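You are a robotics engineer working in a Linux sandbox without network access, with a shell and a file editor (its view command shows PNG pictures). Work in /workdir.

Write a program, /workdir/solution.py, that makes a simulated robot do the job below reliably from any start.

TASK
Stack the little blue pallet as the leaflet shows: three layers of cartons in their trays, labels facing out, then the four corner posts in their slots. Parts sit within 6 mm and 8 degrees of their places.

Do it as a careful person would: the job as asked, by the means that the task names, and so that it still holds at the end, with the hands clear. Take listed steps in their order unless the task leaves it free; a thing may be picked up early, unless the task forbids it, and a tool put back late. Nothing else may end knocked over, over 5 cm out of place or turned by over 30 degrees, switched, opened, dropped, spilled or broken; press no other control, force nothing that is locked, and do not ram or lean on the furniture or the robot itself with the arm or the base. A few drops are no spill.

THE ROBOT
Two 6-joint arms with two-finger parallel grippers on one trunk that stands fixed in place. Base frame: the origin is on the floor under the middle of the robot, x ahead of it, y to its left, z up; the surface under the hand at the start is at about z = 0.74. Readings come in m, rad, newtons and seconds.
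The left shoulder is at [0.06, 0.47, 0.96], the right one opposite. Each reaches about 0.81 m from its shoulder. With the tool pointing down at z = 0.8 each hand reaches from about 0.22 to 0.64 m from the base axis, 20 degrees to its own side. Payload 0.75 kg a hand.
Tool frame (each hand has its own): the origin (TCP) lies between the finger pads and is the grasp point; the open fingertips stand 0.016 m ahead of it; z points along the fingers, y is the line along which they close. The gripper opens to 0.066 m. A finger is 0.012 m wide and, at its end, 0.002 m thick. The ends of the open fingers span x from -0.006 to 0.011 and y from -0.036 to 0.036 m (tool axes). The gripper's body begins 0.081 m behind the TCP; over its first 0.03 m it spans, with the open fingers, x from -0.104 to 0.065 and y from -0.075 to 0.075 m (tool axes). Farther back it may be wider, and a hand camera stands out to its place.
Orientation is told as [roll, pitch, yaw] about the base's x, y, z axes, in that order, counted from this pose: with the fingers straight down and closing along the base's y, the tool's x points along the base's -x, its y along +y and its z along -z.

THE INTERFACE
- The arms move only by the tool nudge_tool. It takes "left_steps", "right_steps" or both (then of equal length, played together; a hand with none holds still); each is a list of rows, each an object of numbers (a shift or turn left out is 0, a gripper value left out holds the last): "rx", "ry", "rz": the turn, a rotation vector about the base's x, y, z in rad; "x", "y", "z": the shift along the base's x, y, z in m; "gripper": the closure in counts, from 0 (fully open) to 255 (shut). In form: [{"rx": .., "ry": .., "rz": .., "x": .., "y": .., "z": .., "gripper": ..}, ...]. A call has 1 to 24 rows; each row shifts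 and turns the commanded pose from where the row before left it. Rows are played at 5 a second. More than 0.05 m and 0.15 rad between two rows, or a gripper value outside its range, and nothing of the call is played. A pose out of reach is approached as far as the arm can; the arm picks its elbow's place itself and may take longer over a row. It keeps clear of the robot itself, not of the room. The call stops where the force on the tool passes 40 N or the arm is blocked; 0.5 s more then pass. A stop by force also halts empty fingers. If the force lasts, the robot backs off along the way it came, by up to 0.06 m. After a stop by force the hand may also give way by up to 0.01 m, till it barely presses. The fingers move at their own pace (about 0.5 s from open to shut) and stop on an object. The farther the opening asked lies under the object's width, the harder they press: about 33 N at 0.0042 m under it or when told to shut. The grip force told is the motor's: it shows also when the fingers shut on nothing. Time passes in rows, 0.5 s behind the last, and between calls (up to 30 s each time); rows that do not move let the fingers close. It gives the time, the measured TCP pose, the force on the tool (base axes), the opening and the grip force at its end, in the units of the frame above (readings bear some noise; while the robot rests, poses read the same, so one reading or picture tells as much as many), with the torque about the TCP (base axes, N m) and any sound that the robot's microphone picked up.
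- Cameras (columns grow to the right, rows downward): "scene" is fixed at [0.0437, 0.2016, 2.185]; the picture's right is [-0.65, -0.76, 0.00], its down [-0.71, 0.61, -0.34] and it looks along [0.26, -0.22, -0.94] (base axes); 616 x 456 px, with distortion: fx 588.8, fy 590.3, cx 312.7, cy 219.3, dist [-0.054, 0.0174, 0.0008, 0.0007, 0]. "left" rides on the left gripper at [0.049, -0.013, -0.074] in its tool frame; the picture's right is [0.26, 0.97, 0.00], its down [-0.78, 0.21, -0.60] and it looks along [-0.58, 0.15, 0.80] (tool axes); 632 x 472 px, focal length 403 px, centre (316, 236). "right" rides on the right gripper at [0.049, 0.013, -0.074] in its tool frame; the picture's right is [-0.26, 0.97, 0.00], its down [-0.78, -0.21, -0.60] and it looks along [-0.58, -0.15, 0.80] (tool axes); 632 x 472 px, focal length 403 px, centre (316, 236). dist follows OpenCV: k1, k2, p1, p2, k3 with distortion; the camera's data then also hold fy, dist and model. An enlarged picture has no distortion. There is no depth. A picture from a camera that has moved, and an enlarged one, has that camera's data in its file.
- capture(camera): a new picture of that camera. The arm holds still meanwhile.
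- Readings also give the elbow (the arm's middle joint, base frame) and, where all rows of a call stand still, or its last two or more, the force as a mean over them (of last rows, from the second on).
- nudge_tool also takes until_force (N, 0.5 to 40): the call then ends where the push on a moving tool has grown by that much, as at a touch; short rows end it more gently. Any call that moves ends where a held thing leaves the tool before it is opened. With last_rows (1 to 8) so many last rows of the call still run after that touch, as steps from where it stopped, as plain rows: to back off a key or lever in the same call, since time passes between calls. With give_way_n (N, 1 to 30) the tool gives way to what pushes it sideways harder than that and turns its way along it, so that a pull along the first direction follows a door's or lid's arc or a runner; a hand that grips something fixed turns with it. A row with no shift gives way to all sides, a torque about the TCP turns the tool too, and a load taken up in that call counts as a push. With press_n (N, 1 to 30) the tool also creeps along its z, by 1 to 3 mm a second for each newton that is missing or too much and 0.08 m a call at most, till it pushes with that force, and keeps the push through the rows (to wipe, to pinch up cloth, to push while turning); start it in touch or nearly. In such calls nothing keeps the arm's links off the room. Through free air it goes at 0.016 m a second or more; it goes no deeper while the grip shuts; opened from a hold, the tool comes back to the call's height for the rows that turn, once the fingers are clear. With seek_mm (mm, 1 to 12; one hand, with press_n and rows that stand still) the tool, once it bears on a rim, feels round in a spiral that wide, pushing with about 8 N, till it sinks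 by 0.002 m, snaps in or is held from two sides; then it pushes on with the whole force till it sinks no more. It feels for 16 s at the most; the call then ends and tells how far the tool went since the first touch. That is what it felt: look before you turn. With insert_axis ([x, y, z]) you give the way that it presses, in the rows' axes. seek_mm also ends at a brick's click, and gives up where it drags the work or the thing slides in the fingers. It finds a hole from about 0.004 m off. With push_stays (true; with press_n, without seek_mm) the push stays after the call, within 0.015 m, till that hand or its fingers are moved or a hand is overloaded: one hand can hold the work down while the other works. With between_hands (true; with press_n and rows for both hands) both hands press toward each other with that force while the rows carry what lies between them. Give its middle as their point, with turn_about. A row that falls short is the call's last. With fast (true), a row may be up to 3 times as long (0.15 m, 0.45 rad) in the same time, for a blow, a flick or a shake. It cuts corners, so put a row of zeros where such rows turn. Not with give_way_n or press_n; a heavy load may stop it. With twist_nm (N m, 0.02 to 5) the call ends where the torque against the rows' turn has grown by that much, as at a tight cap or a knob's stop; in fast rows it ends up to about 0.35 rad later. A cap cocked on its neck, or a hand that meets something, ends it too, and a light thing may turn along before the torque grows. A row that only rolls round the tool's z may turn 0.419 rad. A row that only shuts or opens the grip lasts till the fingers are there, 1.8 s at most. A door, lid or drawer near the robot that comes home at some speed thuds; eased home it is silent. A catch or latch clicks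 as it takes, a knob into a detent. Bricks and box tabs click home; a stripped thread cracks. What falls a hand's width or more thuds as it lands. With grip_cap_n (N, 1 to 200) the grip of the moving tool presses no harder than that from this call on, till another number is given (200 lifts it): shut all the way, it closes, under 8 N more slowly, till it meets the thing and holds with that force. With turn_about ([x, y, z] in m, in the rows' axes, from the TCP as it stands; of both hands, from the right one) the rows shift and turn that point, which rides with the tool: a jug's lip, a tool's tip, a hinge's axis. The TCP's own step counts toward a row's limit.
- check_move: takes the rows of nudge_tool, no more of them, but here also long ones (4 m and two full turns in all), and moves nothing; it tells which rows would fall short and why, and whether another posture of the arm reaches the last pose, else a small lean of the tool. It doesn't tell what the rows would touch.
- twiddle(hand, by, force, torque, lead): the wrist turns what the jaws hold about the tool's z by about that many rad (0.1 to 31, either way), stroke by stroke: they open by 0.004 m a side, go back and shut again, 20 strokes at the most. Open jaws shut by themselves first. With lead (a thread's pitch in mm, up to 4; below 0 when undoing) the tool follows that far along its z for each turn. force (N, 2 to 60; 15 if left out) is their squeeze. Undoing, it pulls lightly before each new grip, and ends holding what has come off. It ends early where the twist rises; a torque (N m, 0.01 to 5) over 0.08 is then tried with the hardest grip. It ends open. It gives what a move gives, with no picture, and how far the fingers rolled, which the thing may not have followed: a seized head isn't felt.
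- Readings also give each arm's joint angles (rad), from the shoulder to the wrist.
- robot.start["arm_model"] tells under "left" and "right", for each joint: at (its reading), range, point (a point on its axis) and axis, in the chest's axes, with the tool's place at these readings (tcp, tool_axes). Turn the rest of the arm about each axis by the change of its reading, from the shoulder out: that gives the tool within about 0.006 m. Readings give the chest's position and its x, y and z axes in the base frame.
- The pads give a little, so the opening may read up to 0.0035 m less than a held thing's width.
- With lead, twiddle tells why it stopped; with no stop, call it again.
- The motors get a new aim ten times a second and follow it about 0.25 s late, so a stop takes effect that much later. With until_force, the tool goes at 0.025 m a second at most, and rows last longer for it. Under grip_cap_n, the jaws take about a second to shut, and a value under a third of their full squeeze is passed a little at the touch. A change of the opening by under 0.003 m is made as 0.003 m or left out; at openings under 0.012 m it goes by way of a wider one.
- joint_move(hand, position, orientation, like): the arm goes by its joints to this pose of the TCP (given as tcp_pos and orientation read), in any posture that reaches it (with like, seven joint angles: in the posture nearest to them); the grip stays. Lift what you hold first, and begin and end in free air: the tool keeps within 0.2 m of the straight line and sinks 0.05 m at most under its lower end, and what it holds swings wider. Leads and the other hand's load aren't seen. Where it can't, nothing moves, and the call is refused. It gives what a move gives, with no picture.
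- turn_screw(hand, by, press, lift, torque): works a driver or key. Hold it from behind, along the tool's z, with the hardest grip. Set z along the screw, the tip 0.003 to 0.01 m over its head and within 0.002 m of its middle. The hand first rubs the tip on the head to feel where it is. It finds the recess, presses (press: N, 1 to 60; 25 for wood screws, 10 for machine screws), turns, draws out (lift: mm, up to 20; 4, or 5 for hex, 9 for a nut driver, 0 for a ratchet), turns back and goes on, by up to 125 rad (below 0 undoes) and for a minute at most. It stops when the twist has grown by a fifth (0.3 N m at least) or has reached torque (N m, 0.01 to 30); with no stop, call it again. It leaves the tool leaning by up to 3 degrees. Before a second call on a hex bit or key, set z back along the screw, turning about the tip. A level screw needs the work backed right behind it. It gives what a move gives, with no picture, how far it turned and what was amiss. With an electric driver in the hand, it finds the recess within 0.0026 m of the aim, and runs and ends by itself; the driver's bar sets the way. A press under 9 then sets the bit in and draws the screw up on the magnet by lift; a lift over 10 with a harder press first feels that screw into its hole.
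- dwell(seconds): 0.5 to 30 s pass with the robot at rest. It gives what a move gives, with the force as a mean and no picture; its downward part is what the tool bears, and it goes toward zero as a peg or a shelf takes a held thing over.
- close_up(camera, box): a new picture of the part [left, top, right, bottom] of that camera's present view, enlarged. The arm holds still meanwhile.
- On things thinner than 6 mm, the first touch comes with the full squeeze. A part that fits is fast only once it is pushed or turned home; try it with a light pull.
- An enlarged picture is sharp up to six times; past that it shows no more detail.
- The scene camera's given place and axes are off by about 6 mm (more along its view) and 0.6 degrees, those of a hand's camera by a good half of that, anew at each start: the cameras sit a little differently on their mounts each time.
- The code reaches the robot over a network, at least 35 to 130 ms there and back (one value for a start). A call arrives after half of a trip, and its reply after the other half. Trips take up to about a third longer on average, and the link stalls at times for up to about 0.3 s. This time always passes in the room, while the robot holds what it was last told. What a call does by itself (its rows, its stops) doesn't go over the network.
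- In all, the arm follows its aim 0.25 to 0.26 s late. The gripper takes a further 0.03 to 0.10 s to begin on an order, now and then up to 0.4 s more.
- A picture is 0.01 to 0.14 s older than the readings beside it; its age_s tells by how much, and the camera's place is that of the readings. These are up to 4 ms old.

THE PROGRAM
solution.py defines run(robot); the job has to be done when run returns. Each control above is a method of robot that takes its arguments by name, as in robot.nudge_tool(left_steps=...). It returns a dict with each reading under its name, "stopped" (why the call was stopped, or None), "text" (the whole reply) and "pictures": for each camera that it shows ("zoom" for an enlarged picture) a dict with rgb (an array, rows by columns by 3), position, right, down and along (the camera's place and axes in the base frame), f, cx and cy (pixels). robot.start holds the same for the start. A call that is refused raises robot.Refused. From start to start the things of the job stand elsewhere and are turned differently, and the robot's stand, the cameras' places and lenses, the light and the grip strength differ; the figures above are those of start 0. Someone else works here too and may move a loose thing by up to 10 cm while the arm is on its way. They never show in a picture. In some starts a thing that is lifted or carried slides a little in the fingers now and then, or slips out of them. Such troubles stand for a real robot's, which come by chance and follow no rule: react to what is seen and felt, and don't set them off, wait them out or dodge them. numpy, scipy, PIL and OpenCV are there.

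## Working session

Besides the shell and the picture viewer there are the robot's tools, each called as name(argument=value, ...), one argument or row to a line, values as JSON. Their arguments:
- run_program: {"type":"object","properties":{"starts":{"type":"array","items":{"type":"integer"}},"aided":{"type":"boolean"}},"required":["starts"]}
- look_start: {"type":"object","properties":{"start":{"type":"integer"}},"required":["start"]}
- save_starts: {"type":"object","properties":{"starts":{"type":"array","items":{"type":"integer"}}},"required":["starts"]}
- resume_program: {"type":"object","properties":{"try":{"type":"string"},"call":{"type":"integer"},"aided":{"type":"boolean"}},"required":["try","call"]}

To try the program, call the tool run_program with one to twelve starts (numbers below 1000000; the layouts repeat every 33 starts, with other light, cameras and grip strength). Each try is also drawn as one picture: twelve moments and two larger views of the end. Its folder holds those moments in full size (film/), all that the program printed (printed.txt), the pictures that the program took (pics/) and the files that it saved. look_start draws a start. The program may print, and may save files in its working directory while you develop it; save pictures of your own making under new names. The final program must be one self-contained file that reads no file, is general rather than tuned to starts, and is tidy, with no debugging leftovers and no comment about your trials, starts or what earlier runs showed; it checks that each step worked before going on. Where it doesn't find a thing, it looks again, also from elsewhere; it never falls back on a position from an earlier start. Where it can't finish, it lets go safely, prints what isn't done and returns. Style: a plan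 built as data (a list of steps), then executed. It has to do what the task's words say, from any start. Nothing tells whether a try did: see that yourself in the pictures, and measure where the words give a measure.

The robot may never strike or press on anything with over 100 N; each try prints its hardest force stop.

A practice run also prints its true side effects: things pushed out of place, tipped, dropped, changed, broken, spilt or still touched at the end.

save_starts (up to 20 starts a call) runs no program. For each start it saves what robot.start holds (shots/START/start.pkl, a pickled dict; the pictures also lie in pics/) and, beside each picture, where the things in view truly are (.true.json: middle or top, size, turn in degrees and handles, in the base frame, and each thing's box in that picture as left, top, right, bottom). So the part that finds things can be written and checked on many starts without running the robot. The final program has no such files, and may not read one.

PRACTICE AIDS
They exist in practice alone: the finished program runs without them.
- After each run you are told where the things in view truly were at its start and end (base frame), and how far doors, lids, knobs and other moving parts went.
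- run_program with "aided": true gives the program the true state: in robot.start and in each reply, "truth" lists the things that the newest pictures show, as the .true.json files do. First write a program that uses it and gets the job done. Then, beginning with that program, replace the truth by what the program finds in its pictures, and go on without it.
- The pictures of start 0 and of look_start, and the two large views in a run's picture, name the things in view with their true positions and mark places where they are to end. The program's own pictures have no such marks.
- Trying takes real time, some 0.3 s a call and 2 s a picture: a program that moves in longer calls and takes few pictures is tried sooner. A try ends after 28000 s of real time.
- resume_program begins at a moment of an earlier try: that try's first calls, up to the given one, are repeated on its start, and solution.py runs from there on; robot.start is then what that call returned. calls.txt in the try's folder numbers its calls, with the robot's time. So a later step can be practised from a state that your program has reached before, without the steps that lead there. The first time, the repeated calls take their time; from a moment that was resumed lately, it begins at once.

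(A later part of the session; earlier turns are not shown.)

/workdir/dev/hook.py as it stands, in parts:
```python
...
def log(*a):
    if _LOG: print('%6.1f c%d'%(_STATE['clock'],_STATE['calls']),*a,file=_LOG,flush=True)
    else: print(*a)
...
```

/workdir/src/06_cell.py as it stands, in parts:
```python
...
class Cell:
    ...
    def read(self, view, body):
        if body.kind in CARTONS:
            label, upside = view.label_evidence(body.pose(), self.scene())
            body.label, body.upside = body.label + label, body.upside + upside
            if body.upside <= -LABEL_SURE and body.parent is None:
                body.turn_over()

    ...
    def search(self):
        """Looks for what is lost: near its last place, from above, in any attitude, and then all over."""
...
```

```bash
cd /workdir; cat src/08_skills.py src/09_job.py
```

```text
# ---------------------------------------------------------------- handling the parts

IN_HAND = np.r_[np.array([0.8, 0.5, 0.8]) * MM, np.array([0.8, 1.2, 0.8]) * DEG]
SLIDE = np.r_[np.array([3, 0.5, 3]) * MM, np.array([1, 4, 1]) * DEG]
FLEX = np.r_[np.array([0.45, 0.08, 0.45]) * MM, np.array([0.45, 0.6, 0.15]) * DEG]
SPLAYS = [turn(Y, angle * DEG) @ turn(X, -angle * DEG) for angle in (1.2, 0.8, 0.4, 0)]
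STACKED = {"post": doubt(1.2, 1.5, 1.2, 2), **dict.fromkeys(("tray", *CARTONS), doubt(1.5, 0.3, 0.25, 1.5))}
EARLY_TOUCH = 8 * MM
POKES = np.array([(0, 0)] * 3 + [radius * np.array([np.cos(2.4 * k), np.sin(2.4 * k)])
                                 for k, radius in enumerate(np.linspace(0.7, 2, 13))]) * MM


def foot(body):
    """The lower corners of a body, in its own frame."""
    corners = body.shape.corners()
    return corners[corners[:, Z] == 0]


def pinch(body):
    """The frame of the fingertips, in that of the body between them."""
    return inverse(body.local) @ shift(*FINGERTIP)


def grips(arm):
    return arm.opening > max(arm.grasp.width - 5 * MM, 0.6 * MM)


class Handler:
    """Picks parts up and puts them down, looking before and after."""

    def __init__(self, cell, planner):
        self.cell, self.planner = cell, planner

    def pick(self, arm, body, grasp):
        cell, planned, arm.grasp = self.cell, body.pose(), grasp
        ready = arm.reach(planned @ grasp.tool @ STAND_OFF)
        cell.travel(arm, ready, grasp.opening)
        if not cell.look(arm, body):
            self.find(arm, body)
            cell.travel(arm, ready, grasp.opening)
        if apart(body.pose(), planned) > 0.02 or not self.planner.allows(arm, body, body.pose(), grasp):
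            raise Setback(f"the {body.kind} has to be taken in another way")
        tool = body.pose() @ grasp.tool
        arm.settle(tool @ STAND_OFF, 6 * MM, tries=2)
        arm.glide([tool @ shift(z=-0.03), tool])
        askew = grasp.square is not grasp.tool
        if arm.settle(tool, 1.5 * MM, tries=3) > (8 if askew else 4) * MM:
            raise Setback(f"the fingers do not get round the {body.kind}")
        if grasp.press:
            arm.glide(raised(tool, -grasp.press), GENTLE, free=False)
        arm.grip(0)
        if not grips(arm) or arm.opening > grasp.width + (18 if askew else 2) * MM:
            raise Setback(f"the fingers did not close on the {body.kind}")
        local = inverse(arm.pose()) @ body.pose()
        if not askew or arm.opening < grasp.width - 0.8 * MM:
            local = displace(twist_of(local @ grasp.tool) * [1, 0, 1, 0, 1, 0]) @ inverse(grasp.square)
        if body in cell.load() or body.stance() and apart(body.pose(), cell.pallet.pose()) < 0.2:
            self.jostle()
        body.attach(arm, local, np.zeros(6))
        body.loosen(IN_HAND * (4 if askew else 1), pinch(body))
        arm.held = body
        arm.glide(raised(arm.pose(), HANDLING[body.kind].hover))

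    def find(self, arm, body):
        """Looks from farther off, and from several sides, for a part that does not show under the hand."""
        base, before = body.column()[-1], body.pose()
        for side in slanted_sides(arm, before)[:3]:
            if self.cell.inspect(arm, body, sides=[side]):
                return
            if base.lost or apart(body.pose(), before) > 0.01:
                break
        else:
            self.cell.lose(body)
        raise Setback(f"the {body.kind} is not where it should be")

    def check_load(self, arm):
        """Measures how the load sits in the fingers, and what else shows. Returns the parts found."""
        cell, body, view = self.cell, arm.held, arm.photograph()
        if not grips(arm):
            raise Setback(f"the {body.kind} has slipped out of the fingers")
        found = []
        for slide in (FLEX, SLIDE, 2.5 * SLIDE)[:1 if body.kind == "tray" else 3]:
            if not found:
                body.loosen(slide, pinch(body))
                found += [body] * bool(cell.measure(view, body, max_reach=130))
        found += cell.review(view)
        cell.study(view, found)
        return found

    def holding(self, arm, target):
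        """The tool pose that puts the load at a target."""
        return target @ inverse(arm.held.local)

    def bring(self, arm, target, tolerance, tries=4):
        """Moves the load until its foot is within a tolerance of a pose."""
        arm.settle(self.holding(arm, target), tolerance, carry(arm.held.local, foot(arm.held)), tries)

    def offsets(self, arm, target):
        return carry(arm.held.pose(), foot(arm.held)) - carry(target, foot(arm.held))

    def sink(self, arm, target, press=0.0):
        """Moves the load gently down to a pose, or a little past it; tells how high above the pose it stays."""
        arm.glide(self.holding(arm, raised(target, -press)), GENTLE, free=False)
        return self.offsets(arm, target)[:, Z].mean()

    def lower(self, arm, target, tolerances=()):
        """Brings the load all but to rest, anew for each tolerance that it misses; tells how high it stays."""
        for tolerance in (*tolerances, np.inf):
            for press in (0,) if arm.held.kind == "post" else (0, 2 * MM, 4 * MM):
                height = self.sink(arm, target, press)
                if height < 1.5 * MM:
                    break
            if height > 1.5 * MM or norm(self.offsets(arm, target)[:, :2], axis=1).max() < tolerance:
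                return height
            arm.glide(raised(arm.pose(), 0.003), GENTLE)

    def land(self, arm, target, tolerances=()):
        """Lowers the load; if it touches down early, does so again to that height, so that the arm is not strained."""
        height = self.lower(arm, target, tolerances)
        if 1.5 * MM < height < EARLY_TOUCH:
            arm.glide(raised(arm.pose(), 0.004), GENTLE)
            self.lower(arm, raised(target, height), tolerances)
        if height > EARLY_TOUCH:
            raise Setback(f"something is under the {arm.held.kind}")

    def release(self, arm, support, target):
        """Opens the fingers, draws back and looks at the part."""
        body = arm.held
        resting = target if body.kind == "post" and support else levelled(body.pose(), target)
        if body.kind == "tray" and support:
            resting = support.nearest_twin(resting)
        arm.grip(arm.grasp.opening)
        arm.held = None
        if support is None:
            body.attach(None, resting, ON_TABLE)
        else:
            body.attach(support, inverse(support.pose()) @ resting, STACKED[body.kind])
        arm.glide(arm.pose() @ STAND_OFF)
        if not self.cell.look(arm, body):
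            self.find(arm, body)

    def set_down(self, arm, spot):
        self.cell.travel(arm, arm.reach(self.holding(arm, raised(spot, HANDLING[arm.held.kind].hover))))
        self.check_load(arm)
        self.bring(arm, raised(spot, 0.008), 3 * MM, 2)
        self.land(arm, spot)
        self.release(arm, None, spot)

    def let_go(self, arm):
        """The last resort: lowers the load until it meets something, and opens the fingers."""
        for _ in range(40):
            if self.sink(arm, raised(arm.held.pose(), -0.008)) > 0.005:
                break
        arm.grip(min(arm.opening + 0.014, WIDE_OPEN))
        self.cell.lose(arm.held)
        arm.held = None
        arm.glide(arm.pose() @ STAND_OFF)

    def jostle(self, force=1.0):
        """Allows for the pallet and its top layer having been nudged."""
        self.cell.pallet.loosen(force * doubt(0.3, 0, 0, 0.15))
        for body in self.cell.top_layer():
            body.loosen(force * doubt(0.5, 0.05, 0.05, 0.4))

    def approach(self, arm, target):
        """Carries the load to above the stack, so that the stack shows beside it, and checks both."""
        body, tool = arm.held, self.holding(arm, target)
        side = np.sign(0.01 * HANDS[arm.hand] - body.local[Y, 3])
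        across = (self.cell.pallet.pose() - tool @ shift(y=0.03 * side))[:2, 3]
        poses = np.array([shift(*share * across, height) @ tool for share, height in grid((1, 0.7, 0.3, 0), (0.1, 0.07))])
        joints, reached = arm.solve(poses)
        found = []
        for goal in joints[reached][::3]:
            self.cell.travel(arm, goal)
            found = self.check_load(arm)
            if any(part is not body for part in found):
                break
        else:
            if reached.any():
                raise Setback("the stack does not show where it should be")
        if not self.planner.allows(arm, body, target, present_grasp(body)):
            raise Setback(f"the {body.kind} has slid too far in the fingers")

    def stack_tray(self, arm, support, seat):
        def goal(height):
            return self.cell.pallet.pose() @ raised(seat, height)

        self.approach(arm, goal(0))
        self.cell.travel(arm, arm.reach(self.holding(arm, goal(0.04))))
        arm.glide(self.holding(arm, goal(0.008)))
        self.check_load(arm)
        try:
            self.land(arm, goal(0), np.array([0.7, 0.8, 0.9, 1.1, 1.4]) * MM)
        finally:
            self.jostle()
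        self.release(arm, support, goal(0))

    def stack_carton(self, arm, tray, seat):
        """Comes down outside the neighbours, moves in to pass the tray's rim, and sets the carton down."""
        carton, local = arm.held, raised(seat, -tray.seat()[Z, 3])

        def goal(height, outward=0.0):
            return tray.pose() @ shift(*outward * np.sign(seat[:2, 3]), height) @ local

        self.approach(arm, goal(0))
        self.cell.travel(arm, arm.reach(self.holding(arm, goal(0.052, 0.006))))
        arm.glide([self.holding(arm, goal(height, 0.006)) for height in (0.045, 0.021)])
        for inward in (1.2 * MM, 2.8 * MM, 4.5 * MM):
            if carton not in self.check_load(arm):
                raise Setback("the carton does not sit in the fingers as it should")
            self.bring(arm, goal(0.018, -inward), 1.5 * MM, 3)
            if self.sink(arm, goal(0.005, -inward)) < 3.5 * MM and self.lower(arm, goal(0), [2 * MM]) < 4 * MM:
                self.jostle()
                return self.release(arm, tray, goal(0))
            arm.glide(raised(arm.pose(), 0.012))
            self.jostle(4)
        raise Setback("the carton does not go down")

    def insert_post(self, arm, pallet, seat):
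        """Pokes in a widening ring until the foot goes into its slot. The top leans away from the trays meanwhile."""
        post = arm.held

        def goal(height, aside=(0.0, 0.0), splay=SPLAYS[-1]):
            return pallet.pose() @ seat @ shift(*aside, (DECK - SLOT_FLOOR) * MM + height) @ splay

        def widest_splay(slack):
            return first(splay for splay in SPLAYS
                         if self.planner.allows(arm, post, goal(-0.022, splay=splay), present_grasp(post), slack))

        for pokes in np.array_split(POKES, 3):
            ready = [goal(0.011, (out, out), splay) for out in (0.012, 0.008, 0.004, 0.002) for splay in SPLAYS[::3]]
            self.cell.travel(arm, arm.reach(*(self.holding(arm, pose) for pose in ready)))
            found = self.check_load(arm)
            splay = first(map(widest_splay, (0.002, 0.006)))
            if post not in found or len(found) < 2 or splay is None:
                raise Setback("the post cannot be lined up with its slot")
            if any(self.poke(arm, functools.partial(goal, aside=aside, splay=splay)) for aside in pokes):
                self.sink(arm, pallet.pose() @ seat, 0.002)
                self.jostle()
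                return self.release(arm, pallet, pallet.pose() @ seat)
        raise Setback("the post does not find its slot")

    def poke(self, arm, goal):
        """Lines a post's foot up by eye and tries whether it goes in; lifts it again if not."""
        for _ in range(3):
            self.bring(arm, goal(0.004), 0.6 * MM, 2)
            self.check_load(arm)
            if norm(self.offsets(arm, goal(0)).mean(0)[:2]) < 0.8 * MM:
                break
        if self.sink(arm, goal(0), 0.005) < -0.002 and self.sink(arm, goal(0), 0.013) < -0.008:
            return True
        arm.glide(raised(arm.pose(), 0.004 - min(self.offsets(arm, goal(0))[:, Z].mean(), 0)), GENTLE)
        self.jostle()
        self.check_load(arm)
        return False

    def drag(self, stroke):
        """Presses the fingertips lightly on top of a body and draws it along."""
        cell, (_, arm, body, tools, opening) = self.cell, stroke
        start = body.pose()
        cell.travel(arm, arm.reach(raised(tools[0], 0.04)), max(opening, 0.04))
        if not cell.look(arm, body):
            self.find(arm, body)
            cell.travel(arm, arm.reach(raised(tools[0], 0.04)), max(opening, 0.04))
        if apart(body.pose(), start) > 0.012:
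            raise Setback(f"the {body.kind} is not where it was")
        tools = shift(*(body.pose() - start)[:3, 3]) @ tools
        arm.glide(raised(tools[0], 0.012), opening=opening)
        arm.glide([raised(tools[0], 0.004), raised(tools[0], -DRAG_PRESS)], free=False)
        arm.glide(raised(tools, -DRAG_PRESS), 0.012, free=False)
        body.attach(None, flattened(shift(*(arm.pose() - tools[0])[:3, 3]) @ body.pose()), doubt(10, 0.3, 0.15, 12))
        arm.rise(0.04)
        if not cell.inspect(arm, body, 0.28):
            cell.lose(body)
            raise Setback(f"the {body.kind} did not follow the hand")


# ---------------------------------------------------------------- the job

Slot = namedtuple("Slot", "kind pose under")
Step = namedtuple("Step", "name action slot")
LAYERS = (("brown", 1), ("yellow", -1), ("brown", 1))
ATTEMPTS = 8


def poses_for(body, slot):
    """The ways in which a body may sit in a slot; a carton has its label on the slot's +y side."""
    quarters = range(4) if body.kind == "tray" else [2 * (body.kind in CARTONS and body.label < 0)]
    return [slot.pose @ turn(Z, k * QUARTER) for k in quarters]


def misfit(body, slot):
    """How far a stacked body's middle is from its place, and by what angle it is turned."""
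    middle = shift(*body.shape.corners().mean(0))
    twists = [twist_of(inverse(pose @ middle) @ body.seat() @ middle) for pose in poses_for(body, slot)]
    return min(((norm(twist[:3]), norm(twist[3:])) for twist in twists), key=lambda pair: pair[1])


def fits(body, slot, leeway):
    """Whether a body sits well: neatly with no leeway, just within the job's measure with a leeway of 1."""
    distance, angle = misfit(body, slot)
    overhang = np.abs(carry(body.seat(), foot(body))[:, :2]).max() - body.shape.high[:, X].max()
    return (distance < (3.6 + 2 * leeway) * MM and angle < (4 + 3.5 * leeway) * DEG
            and (body.kind != "tray" or overhang < (1.1 + 2.9 * leeway) * MM))


class Job:
    """The steps of the plan. Each one looks at the state of things first, so it can be begun again."""

    def __init__(self, robot, slots):
        self.cell, self.slots = Cell(robot), slots
        self.planner = Planner(self.cell)
        self.handler = Handler(self.cell, self.planner)
        self.calibrated, self.placings = [], {id(slot): 0 for slot in slots}

    def take_stock(self):
        cell = self.cell
        cell.survey_from_above()
        for arm in 2 * list(cell.arms.values()):
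            if arm not in self.calibrated:
                self.calibrated += [arm] * cell.calibrate(arm)
            if arm not in self.calibrated:
                cell.sweep()
        cell.sweep()
        if cell.pallet.lost or len(self.calibrated) < len(cell.arms):
            raise Setback("the pallet is not to be seen")

    def account_for_all(self):
        self.cell.glance()
        if any(not body.searched for body in self.cell.missing()):
            self.cell.search()
        if self.cell.pallet.lost:
            self.cell.pallet.searched = False
            raise Setback("the pallet is not to be seen")

    def set_aside(self, moves):
        move = first_move(moves)
        with self.planner.trying(move):
            self.handler.pick(move.arm, move.body, move.grasp)
            self.handler.set_down(move.arm, move.target)

    def fetch_pallet(self):
        cell, planner = self.cell, self.planner
        self.account_for_all()
        planner.choose_way()
        for _ in range(10):
            blockers = planner.blockers(planner.way)
            if not blockers:
                break
            self.set_aside(planner.stop_over(body) for body in blockers)
            self.account_for_all()
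        if planner.blockers(planner.way) != []:
            raise Setback("the pallet's way is not clear")
        for goal in (planner.way[len(planner.way) // 2 - 1], planner.way[-1]):
            for _ in range(4):
                if apart(cell.pallet.pose(), goal) > 0.014:
                    self.handler.drag(first_move([planner.stroke(cell.pallet, goal)]))
        if apart(cell.pallet.pose(), planner.way[-1]) > 0.025:
            raise Setback("the pallet does not come")
        planner.way = []

    def occupant(self, slot):
        near = [body for body in self.cell.load() if body.kind == slot.kind and misfit(body, slot)[0] < 0.025]
        return near[0] if near else None

    def holds(self, slot, leeway=1.0):
        return slot is None or self.occupant(slot) is not None and fits(self.occupant(slot), slot, leeway)

    def in_the_way(self, slot):
        """What has to come off the pallet before a slot can be worked on, in that order."""
        load, seated = self.cell.load(), [self.occupant(other) for other in self.slots]
        posts = [body for body in load if body.kind == "post"]
        above = [body for body in load if "post" not in (body.kind, slot.kind) and body is not self.occupant(slot)
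                 and body.seat()[Z, 3] > slot.pose[Z, 3] + 1.5 * MM]
        lifts_tray = "tray" in [slot.kind] + [body.kind for body in above]
        return posts * lifts_tray + [body for body in load if body in above or body not in seated]

    def fill(self, slot):
        """Gets a part of the right kind into a slot, by way of the table if no single move does it."""
        cell, planner = self.cell, self.planner
        for _ in range(20):
            if self.holds(slot, min(self.placings[id(slot)] / 8, 1)) or not self.holds(slot.under):
                return
            self.account_for_all()
            move = first(map(self.righting, cell.fallen()))
            if move or self.in_the_way(slot):
                self.set_aside([move or planner.stop_over(self.in_the_way(slot)[0])])
                continue
            loose = [body for body in cell.present(cell.load()) if body.kind == slot.kind]
            loose.sort(key=lambda body: apart(body.pose(), cell.pallet.pose()))
            choice = [self.occupant(slot)] if self.occupant(slot) else loose
            targets = {body: [cell.pallet.pose() @ pose for pose in poses_for(body, slot)] for body in choice}
            moves = [planner.direct(body, targets[body]) for body in choice]
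            move = cheapest([m._replace(cost=m.cost + 12 * apart(m.body.pose(), cell.pallet.pose())) for m in moves if m])
            if not choice:
                cell.search()
                raise Setback(f"no {slot.kind} is to be found")
            if move is None:
                self.bring_nearer(choice, targets)
            elif not move.body.is_read():
                if not cell.read_label(move.body) and not move.body.lost:
                    self.set_aside([planner.stop_over(move.body)])
            else:
                self.place(move, slot)
        raise Setback(f"no {slot.kind} stays in its place")

    def righting(self, body):
        self.cell.read_label(body)
        return None if body.lost else self.planner.righting(body)

    def bring_nearer(self, choice, targets):
        """Carries one of some parts to a better place, or else draws it nearer, or else clears the way to it."""
        planner = self.planner
        move = first(planner.stop_over(body, targets[body]) for body in choice)
        loose = [body for body in choice if move is None and body.kind in CARTONS and body.parent is None]
        stroke = first(planner.draw_in(body) for body in loose if not body.stance() and not planner.within_grasp(body))
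        if stroke is not None:
            self.handler.drag(stroke)
        else:
            self.set_aside(itertools.chain([move], map(planner.make_room, choice)))

    def place(self, move, slot):
        cell, handler = self.cell, self.handler
        seat = inverse(cell.pallet.pose()) @ move.target
        support = cell.pallet if slot.under is None else self.occupant(slot.under)
        put = {"tray": handler.stack_tray, "post": handler.insert_post}.get(slot.kind, handler.stack_carton)
        with self.planner.trying(move):
            handler.pick(move.arm, move.body, move.grasp)
            put(move.arm, support, seat)
        self.placings[id(slot)] += 1
        cell.survey_stack(move.arm)

    def recover(self):
        """Gets the hands empty and up after a setback, finds what has dropped, and sees whether the stack has suffered."""
        cell = self.cell
        for arm in cell.arms.values():
            dropped = arm.held if arm.held is not None and not grips(arm) else None
            if dropped:
                cell.lose(dropped)
                dropped.upside, arm.held = 0.0, None
            if arm.held is None and arm.opening < 0.055:
                arm.grip(min(arm.opening + 0.014, WIDE_OPEN))
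            cell.disengage(arm)
            if dropped:
                cell.track_down(dropped)
            elif arm.held is not None:
                self.handler.set_down(arm, first_move([self.planner.stop_over(arm.held)]).target)
        if cell.load():
            cell.survey_stack(self.planner.builder)

    def stand_clear(self):
        self.cell.park_both()

    def withdraw(self):
        """Ends safely when the job cannot be finished."""
        with contextlib.suppress(Setback, self.cell.robot.Refused):
            self.recover()
        for arm in self.cell.arms.values():
            if arm.held is not None:
                self.handler.let_go(arm)
        self.stand_clear()


def make_plan():
    plan = [Step("find the parts", Job.take_stock, None), Step("draw the pallet within reach", Job.fetch_pallet, None)]
    tray = None
    for layer, (colour, mirror) in enumerate(LAYERS):
        floor = (DECK + layer * (TRAY_FLOOR + CARTON_HEIGHT)) * MM
        tray = Slot("tray", shift(z=floor), tray)
        plan.append(Step(f"tray {layer + 1}", Job.fill, tray))
        for k in range(4):
            pose = turn(Z, -mirror * k * QUARTER) @ shift(mirror * 23 * MM, 43 * MM, floor + TRAY_FLOOR * MM)
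            plan.append(Step(f"carton {k + 1} of layer {layer + 1}", Job.fill, Slot(colour, pose, tray)))
    for corner in range(4):
        plan.append(Step(f"post {corner + 1}", Job.fill, Slot("post", post_seat(corner, 76, SLOT_FLOOR), None)))
    return plan + [Step("stand clear", Job.stand_clear, None)]


def carry_out(job, step):
    trouble = None
    for _ in range(ATTEMPTS):
        try:
            if trouble is not None:
                job.recover()
            return step.action(job, *[step.slot] * (step.slot is not None))
        except (Setback, job.cell.robot.Refused, np.linalg.LinAlgError) as setback:
            trouble = setback
    raise GiveUp(trouble)


def run(robot):
    plan = make_plan()
    job, done = Job(robot, [step.slot for step in plan if step.slot]), 0
    try:
        for _ in range(3 * len(plan)):
            carry_out(job, plan[done])
            done = next((k for k in range(done + 1) if not job.holds(plan[k].slot)), done + 1)
            if done == len(plan):
                print("The pallet is stacked.")
                return
        raise GiveUp("the stack keeps shifting")
    except GiveUp as reason:
        print(f"Stopped because {reason}. Not done: {', '.join(step.name for step in plan[done:])}.")
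    with contextlib.suppress(Setback, robot.Refused):
        job.withdraw()
```

```bash
cd /workdir; sed -n 108,135p src/06_cell.py; cat dev/build.py dev/hook.py dev/wraps.py dev/full.py dev/exp_slip.py; cat tmp/ed.py
```

```text
        if match is None or match.surprise > 12 and self.buried(body):
            return None
        if self.vacancy(view, body, match.pose) > 0.15:
            return False
        pinned = match.support > 0.2 or body.in_hand() and body.kind != "post"
        if match.share > least_share and match.length > least_length and pinned:
            self.accept(view, body, match)
            return True
        return False if match.length > 0.1 and match.share < 0.45 else None

    def guesses(self, view, kind, area, ignored=(), least=0.68):
        """Rough poses of things of a kind on the table that no known body accounts for."""
        scene = self.scene(ignored)
        others, top = Obstacles(scene, furniture=False), SHAPES[kind].probes[0][2]
        return [guess for guess in view.detect(kind, area, least)
                if others.clearance(carry(guess, grid((0,), (0,), (0.003,)))) > 0.012
                and view.in_sight(np.vstack([carry(guess @ turn(Z, yaw), top) for yaw in (0, np.pi)]), scene).mean() > 0.3]

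    def reconsider(self, view, body, **demands):
        """Tries whether a body has been pushed a little. The estimate changes only if the picture bears it out."""
        covariance = self.belief.covariance.copy()
        for depth, part in enumerate(body.column()):
            if part is body or not self.buried(part):
                part.loosen(DISTURBED * 0.6 ** depth)
        if self.measure(view, body, max_reach=90, **demands):
            return True
        self.belief.covariance = covariance
        return False
import sys,glob
src=''.join(open(f).read() for f in sorted(glob.glob('/workdir/src/*.py')))
if sys.argv[1]!='final':
    src+=open('/workdir/dev/hook.py').read()+open('/workdir/dev/wraps.py').read()+open('/workdir/dev/'+sys.argv[1]+'.py').read()
compile(src,'solution.py','exec'); open('/workdir/solution.py','w').write(src); print(len(src.splitlines()),'lines')

# ======== development hook (never in the final program)
import threading as _th, os as _os, sys as _sys, faulthandler as _fh, pickle as _pk, time as _time, types as _types, zlib as _zl, traceback as _tb
np.set_printoptions(precision=2,suppress=True,linewidth=220)
def _dog(seconds):
    def bite():
        log('WATCHDOG'); 
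        try: _fh.dump_traceback(file=_LOG)
        except Exception: pass
        print('WATCHDOG',flush=True); _os._exit(3)
    t=_th.Timer(seconds,bite); t.daemon=True; t.start()
_LOG=None; _STATE=dict(clock=0,calls=0,pics=0,truth=None,cell=None,view=None,draw=None)
def log(*a):
    if _LOG: print('%6.1f c%d'%(_STATE['clock'],_STATE['calls']),*a,file=_LOG,flush=True)
    else: print(*a)
def name(b): return f"{b.kind}{_STATE['cell'].bodies.index(b)}"
def mmdeg(T): return twist_of(T)/doubt(1,1,1,1)
class _Robot:
    def __init__(s,r): s._r=r; s.start=r.start; s.Refused=r.Refused
    def __getattr__(s,k):
        f=getattr(s._r,k)
        def call(**kw):
            r=f(**kw); _STATE['calls']+=1; _STATE['clock']=r.get('clock',_STATE['clock'])
            if r.get('truth'): _STATE['truth']=r['truth']
            if r.get('stopped'): log('STOPPED',r['stopped'],r['text'][:500])
            elif 'sound' in r.get('text','') or 'thud' in r.get('text',''): log('SOUND',r['text'][-300:])
            for p in r.get('pictures',{}).values(): _STATE['pic']=p
            _STATE['reply']=r
            return r
        return call
def snapshot(cell):
    idx={id(n):i for i,n in enumerate(cell.belief.nodes)}; out=[]
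    for n in cell.belief.nodes:
        d={k:v for k,v in n.__dict__.items() if k not in('belief','robot','mount','camera','parent','held')}
        d['parent']=idx.get(id(n.parent)); 
        if isinstance(n,Arm): d['held']=idx.get(id(n.held)); d['grasp']=None if n.grasp is None else tuple(n.grasp)
        out.append(d)
    return dict(nodes=out,P=cell.belief.covariance.astype(np.float64),mat=cell.mat_tint,clock=_STATE['clock'],calls=_STATE['calls'])
def restore(cell,s):
    N=cell.belief.nodes
    for n,d in zip(N,s['nodes']):
        n.__dict__.update(d); n.parent=None if d['parent'] is None else N[d['parent']]
        if 'held' in d: n.held=None if d['held'] is None else N[d['held']]; n.grasp=Grasp(*d['grasp']) if d.get('grasp') else None
    cell.belief.covariance=s['P'].copy(); cell.mat_tint=s['mat']
def _flush():
    v=_STATE['view']
    if v is not None and v._n:
        cv2.imwrite('v%03d.jpg'%v._n,v._im,[1,80]); _STATE['view']=None
def _install(files=True):
    ci=Cell.__init__
    def init(s,robot): ci(s,robot); _STATE['cell']=s
    Cell.__init__=init
    vc=View.classify
    def classify(v,mat):
        vc(v,mat)
        if files: _flush()
        _STATE['pics']+=1; v._n=_STATE['pics']; _STATE['view']=v
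        im=v.rgb[:,:,::-1].copy(); im[v.hidden>0]=(im[v.hidden>0]*.7+[60,0,0]).astype(np.uint8); v._im=cv2.resize(im,None,fx=1.5,fy=1.5,interpolation=cv2.INTER_CUBIC)
        c=_STATE['cell']; cam=c.belief.nodes.index(v.camera)
        log('VIEW',v._n,'cam',{3:'left',7:'right'}.get(cam,'scene'))
        if files:
            p={k:x for k,x in _STATE['pic'].items() if k!='rgb'}; p['png']=cv2.imencode('.png',v.rgb)[1]
            with open('snaps.pkl','ab') as f: _pk.dump((v._n,_zl.compress(_pk.dumps(dict(s=snapshot(c),cam=cam,pic=p,hidden=v.hidden,mat=mat,truth=_STATE['truth'])),1)),f)
    View.classify=classify
    cm=Cell.match
    def match(s,view,body,guess=None,max_reach=60):
        m=cm(s,view,body,guess,max_reach)
        if m is not None and hasattr(view,'_im'):
            ok=m.share>.55 and m.length>.04 and (m.support>.2 or body.in_hand()); S=view.edge_samples(body.shape,m.pose,s.scene([body]))
            if S is not None:
                for p in view.project(carry(m.pose,S.points))[0]: cv2.circle(view._im,tuple(np.round((p*1.5+.25)*8).astype(int).tolist()),9,(0,255,0) if ok else (0,0,255),-1,shift=3)
            log('   ',name(body).ljust(9),'ok' if ok else 'NO','sh %.2f su %.2f L %3d chi %4.1f'%(m.share,m.support,m.length/MM,m.surprise),mmdeg(inverse(body.pose())@m.pose))
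        elif max_reach==60: log('   ',name(body),'no match')
        return m
    Cell.match=match
    si=Setback.__init__
    def sinit(s,*a): si(s,*a); log('SETBACK',*a); _STATE['sb']=_STATE.get('sb',0)+1
    Setback.__init__=sinit
def report(cell):
    tr=_STATE['truth'] or []
    for b in cell.bodies:
        s=''
        if tr and not b.lost and b.kind not in('post','rack','leaflet'):
            t=min(tr,key=lambda t:norm(b.centre()-t['centre'])); s=f"err {(b.centre()-t['centre'])/MM} yaw {wrap(heading(b.pose())/DEG-t['yaw'],360/b.shape.symmetry):.1f}"
            if b.kind in CARTONS: s+=' label %.1f %s'%(b.label,'ok' if b.label*np.cos(heading(b.pose())-t['yaw']*DEG)<0 else 'WRONG' if b.label else '?')
        log(name(b).ljust(9),'LOST' if b.lost else '',b.centre()*1000,'%.1f'%(heading(b.pose())/DEG),s)
    for a in cell.arms.values():
        P=cell.belief.covariance
        log(a.hand,'off',a.offsets/DEG,'base',mmdeg(inverse(SHOULDERS[a.hand])@a.parent.local),'mount',mmdeg(inverse(camera_mount(a.hand))@a.mount.local),'lag',a.extra_lag.ravel()/DEG)
def devrun(robot,body,seconds):
    global _LOG
    _LOG=open('log.txt','w'); _dog(seconds); _install(); _STATE['truth']=robot.start.get('truth'); t=_time.time()
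    try: body(_Robot(robot))
    except Exception: log(_tb.format_exc()); print(_tb.format_exc()[-600:])
    _flush()
    if _STATE['cell']: report(_STATE['cell'])
    print('real %.0f s, cpu %.0f s, %d pictures'%(_time.time()-t,_time.process_time(),_STATE['pics']))
_run=run
def _wrap(cls,fn,before=None,after=None):
    f=getattr(cls,fn)
    def g(s,*a,**k):
        if before: before(s,*a,**k)
        r=f(s,*a,**k)
        if after: after(s,r,*a,**k)
        return r
    setattr(cls,fn,g)
def _gd(g): return 'tilt %.0f %s'%(lean(g.tool@DOWN)/DEG,'ROUGH' if g.rough else '')
_wrap(Handler,'pick',lambda s,arm,b,g:log('PICK',arm.hand,name(b),np.round(b.centre()[:2],2),_gd(g)),lambda s,r,arm,b,g:log('  gap %.1f'%(arm.opening/MM)))
_wrap(Handler,'set_down',lambda s,arm,t:log('SETDOWN',np.round(t[:2,3],2)))
_wrap(Handler,'sink',None,lambda s,r,arm,t,*a:log('    sink %.1f'%(r/MM),(s.offsets(arm,t).mean(0)@t[:3,:2])/MM))
_wrap(Cell,'survey_stack',None,lambda s,r,arm:log('  stack',*['%s%s'%(name(b),np.round([b.seat()[0,3]/MM,b.seat()[1,3]/MM,wrap(heading(b.seat()),QUARTER)/DEG],1)) for b in s.top_layer()]))
_wrap(Cell,'lose',lambda s,b:log('LOSE',name(b)))
_wrap(Handler,'release',lambda s,arm,p,t:_STATE.update(b=arm.held),lambda s,r,arm,p,t:log('  released',name(_STATE['b']),mmdeg(inverse(p.pose()@_STATE.get('pl',np.eye(4)) if 0 else t)@_STATE['b'].pose())))
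_wrap(Handler,'drag',lambda s,st:log('DRAG',st.arm.hand,name(st.body),st.body.centre()[:2]*1000,(st.tools[-1]-st.tools[0])[:2,3]*1000,'tilt %.0f'%(lean(st.tools[0]@DOWN)/DEG)),lambda s,r,st:log('DRAGGED',st.body.centre()[:2]*1000))
_wrap(Cell,'search',lambda s:log('SEARCH',[name(b) for b in s.missing()]),lambda s,r:log('SEARCHED',[name(b) for b in s.missing()]))
_wrap(Cell,'adopt',None,lambda s,r,v,b,g:log('ADOPT',name(b),r,g[:2,3]) if _STATE['pics']>8 else 0)

def _tr(b):
    tr=_STATE['truth'] or []
    if b.lost or not tr: return '%s %s st%d'%(name(b),'LOST' if b.lost else '',b.stance())
    t=min(tr,key=lambda t:norm(b.centre()-t['centre']))
    return '%s st%d at %s up %s lab %.1f/%.1f | true %s off %.0f tilt %.0f'%(name(b),b.stance(),np.round(b.centre(),3),b.pose()[2,:3],b.label,b.upside,t['name'][:8],norm(b.centre()-t['centre'])/MM,t['tilt'])
_wrap(Cell,'track_down',lambda s,b:log('TRACK',name(b)),lambda s,r,b:log('TRACKED',_tr(b)))
_wrap(Body,'turn_over',lambda b:b.kind!='post' and log('TURNOVER',name(b)))
_tp=traced_pose
def traced_pose(*a):
    r=_tp(*a); log('  traced %.2f'%r[0],len(a[0]),'views'); return r
_co=carry_out
def _keep(job):
    with open('keep.pkl','ab') as f: _pk.dump((_STATE['calls'],_zl.compress(_pk.dumps(dict(s=snapshot(job.cell),step=_STATE['step'])),1)),f)
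def carry_out(job,step):
    _STATE['job']=job; _STATE['step']=step.name; _keep(job); log('STEP',step.name); _co(job,step)
def _summary():
    job=_STATE['job']; out=[]
    for sl in job.slots:
        b=job.occupant(sl)
        out.append('-' if b is None else '%s%.1f'%(b.kind[0],misfit(b,sl)[0]/MM))
    print('worst',max([o[1:] for o in out]),'placed',sum(o!='-' for o in out),'| setbacks',_STATE.get('sb',0)); log('SUMMARY',*out)
def body(robot):
    try: _run(robot)
    finally: _summary()
def run(robot): devrun(robot,body,2900)
exec_full=None
class _Slipper:
    def __init__(s,r):
        s._r=r; s.start=r.start; s.Refused=r.Refused; s.rng=np.random.default_rng(int(abs(r.start['left_tcp_pos'][0]*r.start['right_force'][0])*1e7)+1); s.last=None; s.n=0
    def __getattr__(s,k): return getattr(s._r,k)
    def nudge_tool(s,**kw):
        key,=kw; rows=kw[key]; cell=_STATE['cell']; arm=cell.arms[key[:-6]]
        if arm.held is None: s.last=None
        far=sum(norm([r.get(a,0) for a in 'xyz']) for r in rows)
        if arm.held is not None and len(rows)>=7 and far>.1 and s.n<3:
            p=(.11 if s.last is None else .03)*(1.3 if arm.held.kind!='post' else 1); s.last=arm.held
            if s.rng.random()<p:
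                n=min(len(rows)-1,int(s.rng.integers(3,8))); s.n+=1
                s._r.nudge_tool(**{key:rows[:n]}); s._r.nudge_tool(**{key:[dict(gripper=float(max(0,(66-arm.opening/MM-12)/.26)))]})
                r=s._r.nudge_tool(**{key:[dict(gripper=255)]}); arm.read(r); log('DROP',name(arm.held),arm.held.centre()); _STATE.setdefault('drops',[]).append(arm.held.kind[0])
                return dict(r,stopped='forced slip')
        return s._r.nudge_tool(**kw)
_co=carry_out
def _keep(job):
    with open('keep.pkl','ab') as f: _pk.dump((_STATE['calls'],_zl.compress(_pk.dumps(dict(s=snapshot(job.cell),step=_STATE['step'])),1)),f)
def carry_out(job,step):
    _STATE['job']=job; _STATE['step']=step.name; _keep(job); log('STEP',step.name); _co(job,step)
def _summary():
    job=_STATE['job']; out=[]
    for sl in job.slots:
        b=job.occupant(sl)
        out.append('-' if b is None else '%s%.1f'%(b.kind[0],misfit(b,sl)[0]/MM))
    print('worst',max([o[1:] for o in out]),'placed',sum(o!='-' for o in out),'| setbacks',_STATE.get("sb",0),"drops",*_STATE.get("drops",[])); log('SUMMARY',*out)
def body(robot):
    try: _run(_Slipper(robot))
    finally: _summary()
def run(robot): devrun(robot,body,2900)
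def sub(f,a,b,n=1):
    f='/workdir/src/'+[x for x in sorted(__import__('os').listdir('/workdir/src')) if x.startswith(f)][0]
    s=open(f).read(); assert s.count(a)>=1,(f,a); open(f,'w').write(s.replace(a,b,n))
def func(f,start,new):
    """replaces the def that begins with `start` (with its indentation) by new text"""
    import re
    f='/workdir/src/'+[x for x in sorted(__import__('os').listdir('/workdir/src')) if x.startswith(f)][0]
    L=open(f).read().split('\n'); i=[k for k,l in enumerate(L) if l.startswith(start)]; assert len(i)==1,(f,start,i); i=i[0]
    ind=len(start)-len(start.lstrip()); j=i+1
    while j<len(L) and (not L[j].strip() or len(L[j])-len(L[j].lstrip())>ind): j+=1
    while not L[j-1].strip(): j-=1
    L[i:j]=new.strip('\n').split('\n') if new else []
    if not new: del L[i]
    open(f,'w').write('\n'.join(L))
```

```bash
cd /workdir; cat dev/lib.py dev/show.sh dev/simall.sh; cat tmp/right.py; cat tmp/evalfind.py
```

```text
import glob,pickle,json,os,zlib,sys,time
os.environ['OMP_NUM_THREADS']='1'
for _f in sorted(glob.glob('/workdir/src/*.py')): exec(compile(open(_f).read(),_f,'exec'))
exec(open('/workdir/dev/hook.py').read())
class Stub:
    class Refused(Exception): pass
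    def __init__(s,start): s.start=pickle.load(open(f'/workdir/shots/{start%33}/start.pkl','rb'))
def layout(s):
    th={}
    for c in ['scene','left','right']:
        for t in json.load(open(f'/workdir/shots/{s}/pics/000_{c}.true.json'))['things']: th[(t['name'],tuple(t['centre']))]=t
    return list(th.values())
def snaps(run):
    out={}
    with open(glob.glob(f'/workdir/runs/{run}/snaps.pkl')[0],'rb') as f:
        for _ in range(5000):
            try: n,z=pickle.load(f); out[n]=z
            except Exception: break
    return out
def load_view(cell,z,state=True):
    d=pickle.loads(zlib.decompress(z))
    if state: restore(cell,d['s'])
    p=d['pic']; p['rgb']=cv2.imdecode(p['png'],1); v=View(p,cell.belief.nodes[d['cam']]); v.hidden=d['hidden']; _STATE['truth']=d['truth']; v.classify(d['mat']); return v,d
def undistorted(p):
    K=np.array([[p['f'],0,p['cx']-.5],[0,p['fy'],p['cy']-.5],[0,0,1]]); K2=K.copy(); K2[1,1]=p['f']
    return dict(p,rgb=cv2.undistort(p['rgb'],K,np.array(p['dist'],float),None,K2))
def keeps(run):
    out=[]
    with open(f'/workdir/runs/{run}/keep.pkl','rb') as f:
        for _ in range(500):
            try: c,z=pickle.load(f); out.append((c,pickle.loads(zlib.decompress(z))))
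            except Exception: break
    return out
def state(z): return pickle.loads(zlib.decompress(z))
#!/bin/bash
# show.sh run start [from to]: the main events of a log
awk -v a=${3:-0} -v b=${4:-99999} '$1>=a && $1<=b' /workdir/runs/$1_start$2/log.txt | grep -v -E '^ *[0-9.]+ c[0-9]+     |VIEW|  gap|^ *[0-9.]+ c[0-9]+ (pallet0|leaflet1|rack2|tray[0-9]|yellow[0-9]|brown[0-9]+|post[0-9]+|left|right) ' | cut -c1-${W:-120}
#!/bin/bash
cd /workdir; timeout 550 python dev/sim.py "range(0,33,2)" > tmp/sa.txt 2>&1 &
timeout 550 python dev/sim.py "range(1,33,2)" > tmp/sb.txt 2>&1; wait; cat tmp/sa.txt tmp/sb.txt | sort -n
exec(open('/workdir/dev/lib.py').read())
run=sys.argv[1]; S=snaps(run); cell=Cell(Stub(int(run.split('start')[1]))); _STATE['cell']=cell
v,d=load_view(cell,S[int(sys.argv[3])]); b=cell.bodies[int(sys.argv[2])]; P=Planner(cell)
print(b.pose(),b.stance())
for o in cell.present([b]):
    if norm(o.centre()-b.centre())<.22: print(name(o),o.centre())
for k in range(2):
    for arm in cell.arms.values():
        pu=P.pick_ups(arm,b,True); print(arm.hand,[(round(c,1),round(lean(g.tool@DOWN)/DEG),g.width) for c,g in pu])
    m=P.stop_over(b); print(m and (m.cost,m.target[:3,3],stance_of(b.kind,m.target)[0]))
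    b.turn_over()
print(P.make_room(b))
exec(open('/workdir/dev/lib.py').read())
C=pickle.load(open('/workdir/tmp/cases.pkl','rb')); part=int(sys.argv[1]); reps=int(sys.argv[2]); only=eval(sys.argv[3]) if len(sys.argv)>3 else range(len(C))
def mk(c):
    out=[]
    for d in c['views']:
        rgb=cv2.imdecode(d['rgb'],1); v=View(dict(d,rgb=rgb),Node(Belief(),None,d['pose'],np.zeros(6))); v.hidden=d['hidden']
        v.colours={k:np.unpackbits(x)[:rgb.shape[0]*rgb.shape[1]].reshape(rgb.shape[:2])>0 for k,x in d['colours'].items()}; out.append(v)
    return out
if __name__=='__main__' and part>=0:
  for i in list(only)[part::2]:
    c=C[i]; views=mk(c); sc=[(SHAPES[k],p) for k,p in c['scene']]; kind=c['kind']; out=[]; bad=False
    for _ in range(reps):
        e=lambda p: -1 if c['truth'] is None else 999 if p is None else norm(carry(p,OUTLINES[kind]).mean(0)-c['truth']['centre'])/MM
        r1=(rough_poses(views[:1],kind,sc,c['last'])+[None])[0]; R=rough_poses(views,kind,sc,c['last']); r=(R+[None])[0]
        sh,p=traced_pose(views,kind,sc,R)
        out.append('%3.0f %3.0f %3.0f sh%.2f'%(e(r1),e(r),e(p),sh)); bad|=sh<.6 or e(p)>14
    print(i,c['run'][-4:],c['t'],kind,c['truth'] and c['truth']['tilt'],'|'.join(out),'BAD'*int(bad),flush=True)
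```

```bash
cd /workdir; cat > tmp/postpick.py <<'E'
import glob,re
import numpy as np
rows=[]
for f in sorted(glob.glob('runs/02[0-9]_start*/log.txt')):
    L=open(f).read().split('\n')
    for i,l in enumerate(L):
        m=re.search(r'PICK (\w+) (post\d+)',l)
        if m:
            out=[];j=i+1;nv=0
            while j<len(L) and 'gap' not in L[j] and 'SETBACK' not in L[j] and j<i+200:
                if 'VIEW' in L[j]: nv+=1
                if m.group(2)+' ' in L[j]: out.append(re.sub(r'^.*post\d+ +','',L[j]))
                j+=1
            rows.append((f[5:18],l.split()[0],nv,out,L[j][-40:] if j<len(L) else ''))
print(len(rows))
sh=[float(re.search(r'sh (\S+)',r[3][0]).group(1)) for r in rows if r[3] and 'sh' in r[3][0]]
print(np.percentile(sh,[1,5,10,25,50,75]))
for r in rows:
    if len(r[3])!=1 or 'gap' not in r[4] or float(re.search(r'sh (\S+)',r[3][0]).group(1))<.65: print(r[0],r[1],r[2],r[4]); [print('     ',o) for o in r[3][:4]]
E
python tmp/postpick.py | cut -c1-130 | head -120
```

```text
276
[0.4252 0.5715 0.71   0.81   0.865  0.9125]
024_start501/ 1174.6 1 1187.5 c591   gap 1.8
      NO sh 0.66 su 0.09 L 330 chi  0.8 [ 0.2   0.14 -0.04 -0.06  0.07  0.02]
      ok sh 0.88 su 0.47 L 354 chi  1.5 [ 1.09  1.95  0.13  0.35 -0.27  1.12]
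024_start596/ 997.1 1 1009.9 c563   gap 1.8
      NO sh 0.70 su 0.10 L 377 chi  0.4 [ 0.21  0.16 -0.02 -0.04 -0.02  0.23]
      ok sh 0.84 su 0.37 L 347 chi  1.4 [ 1.13  1.39  0.09  0.26 -0.36  1.  ]
024_start714/ 1275.4 2 1290.5 c737   gap 2.0
      NO sh 0.54 su 0.26 L 350 chi  6.2 [-0.67 -0.34  0.08  0.16 -0.23  0.07]
      NO sh 0.35 su 0.06 L 328 chi  1.8 [-6.21  1.65  0.07  0.1  -0.17  0.92]
      NO sh 0.54 su 0.26 L 350 chi  6.2 [-0.67 -0.35  0.08  0.16 -0.23  0.07]
      ok sh 0.82 su 0.47 L 374 chi  2.1 [-0.24  0.14  0.2   0.1  -0.19  0.1 ]
024_start770/ 1167.7 2 TBACK the post is not where it should be
      NO sh 0.53 su 0.26 L 389 chi  1.7 [-0.21 -0.29  0.01  0.11 -0.11 -0.02]
      NO sh 0.36 su 0.21 L 340 chi  1.9 [-5.03  0.49 -0.12 -0.38  0.1   0.92]
      NO sh 0.53 su 0.26 L 389 chi  1.7 [-0.21 -0.29  0.01  0.11 -0.11 -0.02]
      NO sh 0.62 su 0.17 L 384 chi  2.4 [-0.03 -0.15  0.1   0.15 -0.23 -0.  ]
024_start828/ 1135.0 1 1143.6 c619   gap 1.9
      NO sh 0.46 su 0.12 L 218 chi  4.5 [-0.57  0.17  0.06  0.02 -0.21 -0.18]
      ok sh 0.96 su 0.86 L 160 chi  1.0 [-1.67 -0.11 -0.07  0.13  0.18 -3.24]
024_start828/ 1232.7 2 1247.2 c687   gap 1.9
      NO sh 0.49 su 0.13 L 192 chi  0.8 [-0.23 -0.16  0.04  0.08 -0.07 -0.01]
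      NO sh 0.94 su 0.82 L  34 chi  6.3 [10.8   4.27 -0.05 -0.09  0.21  0.12]
      NO sh 0.49 su 0.13 L 192 chi  0.8 [-0.23 -0.16  0.04  0.08 -0.07 -0.01]
      NO sh 0.50 su 0.16 L 170 chi  0.7 [-0.16 -0.16  0.03  0.09 -0.06 -0.01]
025_start1029 1254.9 1 1265.7 c703   gap 1.9
      NO sh 0.74 su 0.20 L 303 chi  1.0 [ 0.24  0.31 -0.01  0.07  0.06  0.1 ]
      ok sh 0.85 su 0.49 L 303 chi  0.9 [ 0.48  1.1   0.09  0.36 -0.05  0.57]
025_start1071 1087.1 1 1096.8 c622   gap 2.0
      ok sh 0.60 su 0.41 L 136 chi  1.8 [ 0.43  0.19  0.01  0.03 -0.01  0.57]
025_start1071 1149.5 1 1161.3 c661   gap 2.0
      NO sh 0.55 su 0.21 L 307 chi  2.8 [-0.06  0.33  0.08 -0.24 -0.06 -0.02]
      ok sh 0.91 su 0.68 L 285 chi  1.4 [-3.06  0.3  -0.31 -0.35 -0.07  1.02]
025_start1091 1257.3 2 1275.5 c746   gap 1.8
      NO sh 0.74 su 0.16 L 168 chi  0.5 [ 0.07  0.18 -0.02  0.01  0.09  0.07]
      NO sh 0.46 su 0.34 L 358 chi  1.4 [ 0.18  3.5  -0.09 -0.36  0.09  0.16]
      NO sh 0.81 su 0.16 L 168 chi  0.4 [ 0.04  0.16 -0.02  0.03  0.09  0.1 ]
      ok sh 0.85 su 0.66 L 362 chi  2.8 [ 0.33  0.03 -0.3   0.02  0.16  0.37]
025_start1180 1015.1 1 1026.6 c570   gap 1.8
      NO sh 0.80 su 0.15 L  97 chi  4.5 [ 0.2   0.59  0.   -0.14  0.17 -0.03]
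      ok sh 0.95 su 0.84 L  40 chi  0.1 [ 0.89  0.93 -0.01 -0.02  0.02 -0.59]
025_start1180 1059.6 2 1081.8 c604   gap 1.8
      NO sh 0.83 su 0.15 L 121 chi  1.6 [-0.33  0.18  0.07 -0.05 -0.16  0.06]
      NO sh 0.58 su 0.05 L 192 chi  3.4 [ 8.98  0.24 -0.   -0.01  0.08 -0.41]
      NO sh 0.83 su 0.15 L 121 chi  1.6 [-0.33  0.18  0.07 -0.05 -0.16  0.06]
      ok sh 0.91 su 0.54 L 382 chi  1.9 [-0.34  0.42 -0.13 -0.07 -0.04 -0.05]
025_start1180 1213.4 1 1226.2 c697   gap 1.8
      NO sh 0.88 su 0.16 L 140 chi  0.1 [-0.1   0.02  0.01 -0.   -0.03  0.05]
      ok sh 1.00 su 1.00 L 140 chi  3.0 [-1.25  2.26  0.11  0.63  0.23  1.62]
025_start1199 1240.0 1 1257.3 c697   gap 1.8
      NO sh 0.79 su 0.14 L 359 chi  8.5 [-0.22  1.08 -0.01 -0.21  0.03 -0.02]
      ok sh 0.84 su 0.55 L 318 chi  0.8 [-0.08  2.71  0.06  0.25 -0.1   0.98]
025_start1340 1862.2 1 1876.6 c1044   gap 1.9
      NO sh 0.76 su 0.18 L 303 chi  0.7 [0.26 0.37 0.   0.08 0.   0.17]
      ok sh 0.86 su 0.45 L 295 chi  0.9 [ 0.55  1.19  0.08  0.38 -0.1   0.27]
025_start1340 2026.2 2 2047.7 c1148   gap 1.9
      NO sh 0.39 su 0.15 L 332 chi  3.7 [-0.33  0.85  0.19 -0.04 -0.04 -0.01]
      NO sh 0.39 su 0.19 L 344 chi  1.1 [-3.24  1.89  0.1   0.27 -0.09 -0.74]
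      NO sh 0.39 su 0.15 L 332 chi  3.7 [-0.33  0.85  0.19 -0.04 -0.04 -0.01]
      ok sh 0.83 su 0.54 L 410 chi  1.4 [ 0.11 -0.09 -0.    0.08 -0.07 -0.38]
025_start1384 1173.7 1  the post has to be taken in another way
      ok sh 0.89 su 0.57 L 386 chi  6.1 [-0.24 -0.12 -0.02  0.24 -0.29 -0.59]
025_start1384 1213.7 1 1224.8 c692   gap 1.9
      NO sh 0.78 su 0.19 L 442 chi  2.8 [-0.74 -0.11  1.18 -0.1  -0.27  0.25]
      ok sh 0.94 su 0.51 L 418 chi  3.5 [-4.36  0.74  0.07  0.2   0.88  0.24]
025_start1384 1268.9 1 CK the fingers do not get round the post
      NO sh 0.94 su 0.02 L 200 chi  2.7 [-0.56 -0.16 -0.11  0.02 -0.18  0.14]
      ok sh 1.00 su 1.00 L 200 chi  0.4 [-0.45 -1.67 -0.05  0.04 -0.21 -0.2 ]
026_start1723 1197.5 1 1209.7 c721   gap 1.7
      NO sh 0.94 su 0.03 L 207 chi  0.4 [-0.06 -0.13 -0.07  0.03 -0.07  0.12]
      ok sh 1.00 su 1.00 L 210 chi  0.2 [ 0.09 -1.92 -0.08  0.06 -0.08 -0.62]
026_start1723 1392.3 2 1410.4 c847   gap 1.7
      NO sh 0.74 su 0.19 L 231 chi  0.7 [-0.34 -0.1   0.1   0.02 -0.07  0.03]
      NO sh 0.70 su 0.13 L 401 chi  0.0 [-0.57 -0.13  0.1   0.01 -0.    0.06]
      NO sh 0.74 su 0.19 L 231 chi  1.2 [-0.16 -0.09  0.05  0.06 -0.14  0.02]
      NO sh 0.56 su 0.15 L 426 chi  1.6 [-0.71 -0.44  0.11  0.02  0.06  0.11]
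026_start1757 1097.6 1 1107.7 c640   gap 2.0
      NO sh 0.57 su 0.06 L 392 chi  2.0 [ 0.3   0.09 -0.07  0.01  0.18  0.01]
      ok sh 0.83 su 0.47 L 392 chi  1.0 [ 1.1   2.24  0.09  0.32 -0.11  1.13]
026_start1862 1201.5 2 1217.7 c687   gap 1.8
      NO sh 0.40 su 0.05 L 388 chi  0.6 [-0.14  0.13  0.02 -0.04 -0.09  0.08]
      NO sh 0.56 su 0.18 L 392 chi  1.1 [-0.93  2.03  0.05  0.34 -0.04  2.18]
      NO sh 0.34 su 0.01 L 392 chi  0.5 [-0.18  0.01  0.02 -0.   -0.09  0.07]
      ok sh 0.66 su 0.37 L 368 chi  1.7 [-0.37 -0.05  0.21  0.05 -0.1   0.27]
026_start1862 1241.1 1 1252.1 c710   gap 1.8
      NO sh 0.66 su 0.18 L 449 chi  1.4 [-0.1  -0.15  0.05  0.14 -0.1  -0.02]
      ok sh 0.66 su 0.27 L 395 chi  0.5 [ 0.31 -0.33  0.1   0.15 -0.22 -0.73]
026_start1897 1162.5 1 1177.2 c646   gap 1.9
      NO sh 0.72 su 0.18 L 388 chi  0.2 [ 0.15  0.12 -0.03 -0.02 -0.01  0.04]
      ok sh 0.83 su 0.48 L 392 chi  1.2 [ 0.77  1.2   0.08  0.34 -0.24  0.33]
027_start2100 67.0 1 
      [ 608.11 -403.14  832.3 ] -101.0 
027_start2103 64.4 1 
      [ 594.6  -358.62  832.22] 10.1 
027_start2106 80.8 1 
      [ 669.62 -418.54  831.73] -114.7 
027_start2109 73.2 1 
      [ 528.36 -261.04  831.53] 96.9 
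027_start2112 62.7 1 
      [ 565.26 -495.94  832.01] 174.1 
027_start2115 74.5 1 
      [ 572.1  -369.79  832.82] -95.5 
027_start2118 69.8 1 
      [ 638.94 -342.8   832.65] -75.0 
027_start2121 64.0 1 
      [ 489.08 -497.91  832.28] 169.4 
027_start2124 59.5 1 
      [ 583.34 -450.57  832.18] 179.6 
027_start2127 62.0 1 
      [ 712.09 -289.1   831.57] 32.0 
027_start2130 77.4 1 
      [ 517.47 -331.39  832.51] 177.4 
027_start2134 68.9 1 
      [ 500.37 -495.06  832.8 ] 166.1 
028_start2100 65.6 2   84.7 c43   gap 1.9
      NO sh 0.58 su 0.14 L 430 chi  1.4 [-0.18  0.33  0.13  0.21 -0.1  -0.44]
      NO sh 0.59 su 0.15 L 449 chi  0.3 [ 0.07 -0.27  0.04  0.09 -0.17 -1.46]
      NO sh 0.55 su 0.14 L 449 chi  1.4 [-0.19  0.33  0.13  0.21 -0.1  -0.41]
      ok sh 0.84 su 0.53 L 369 chi  0.5 [ 0.26 -0.18 -0.21  0.08 -0.05 -0.49]
```

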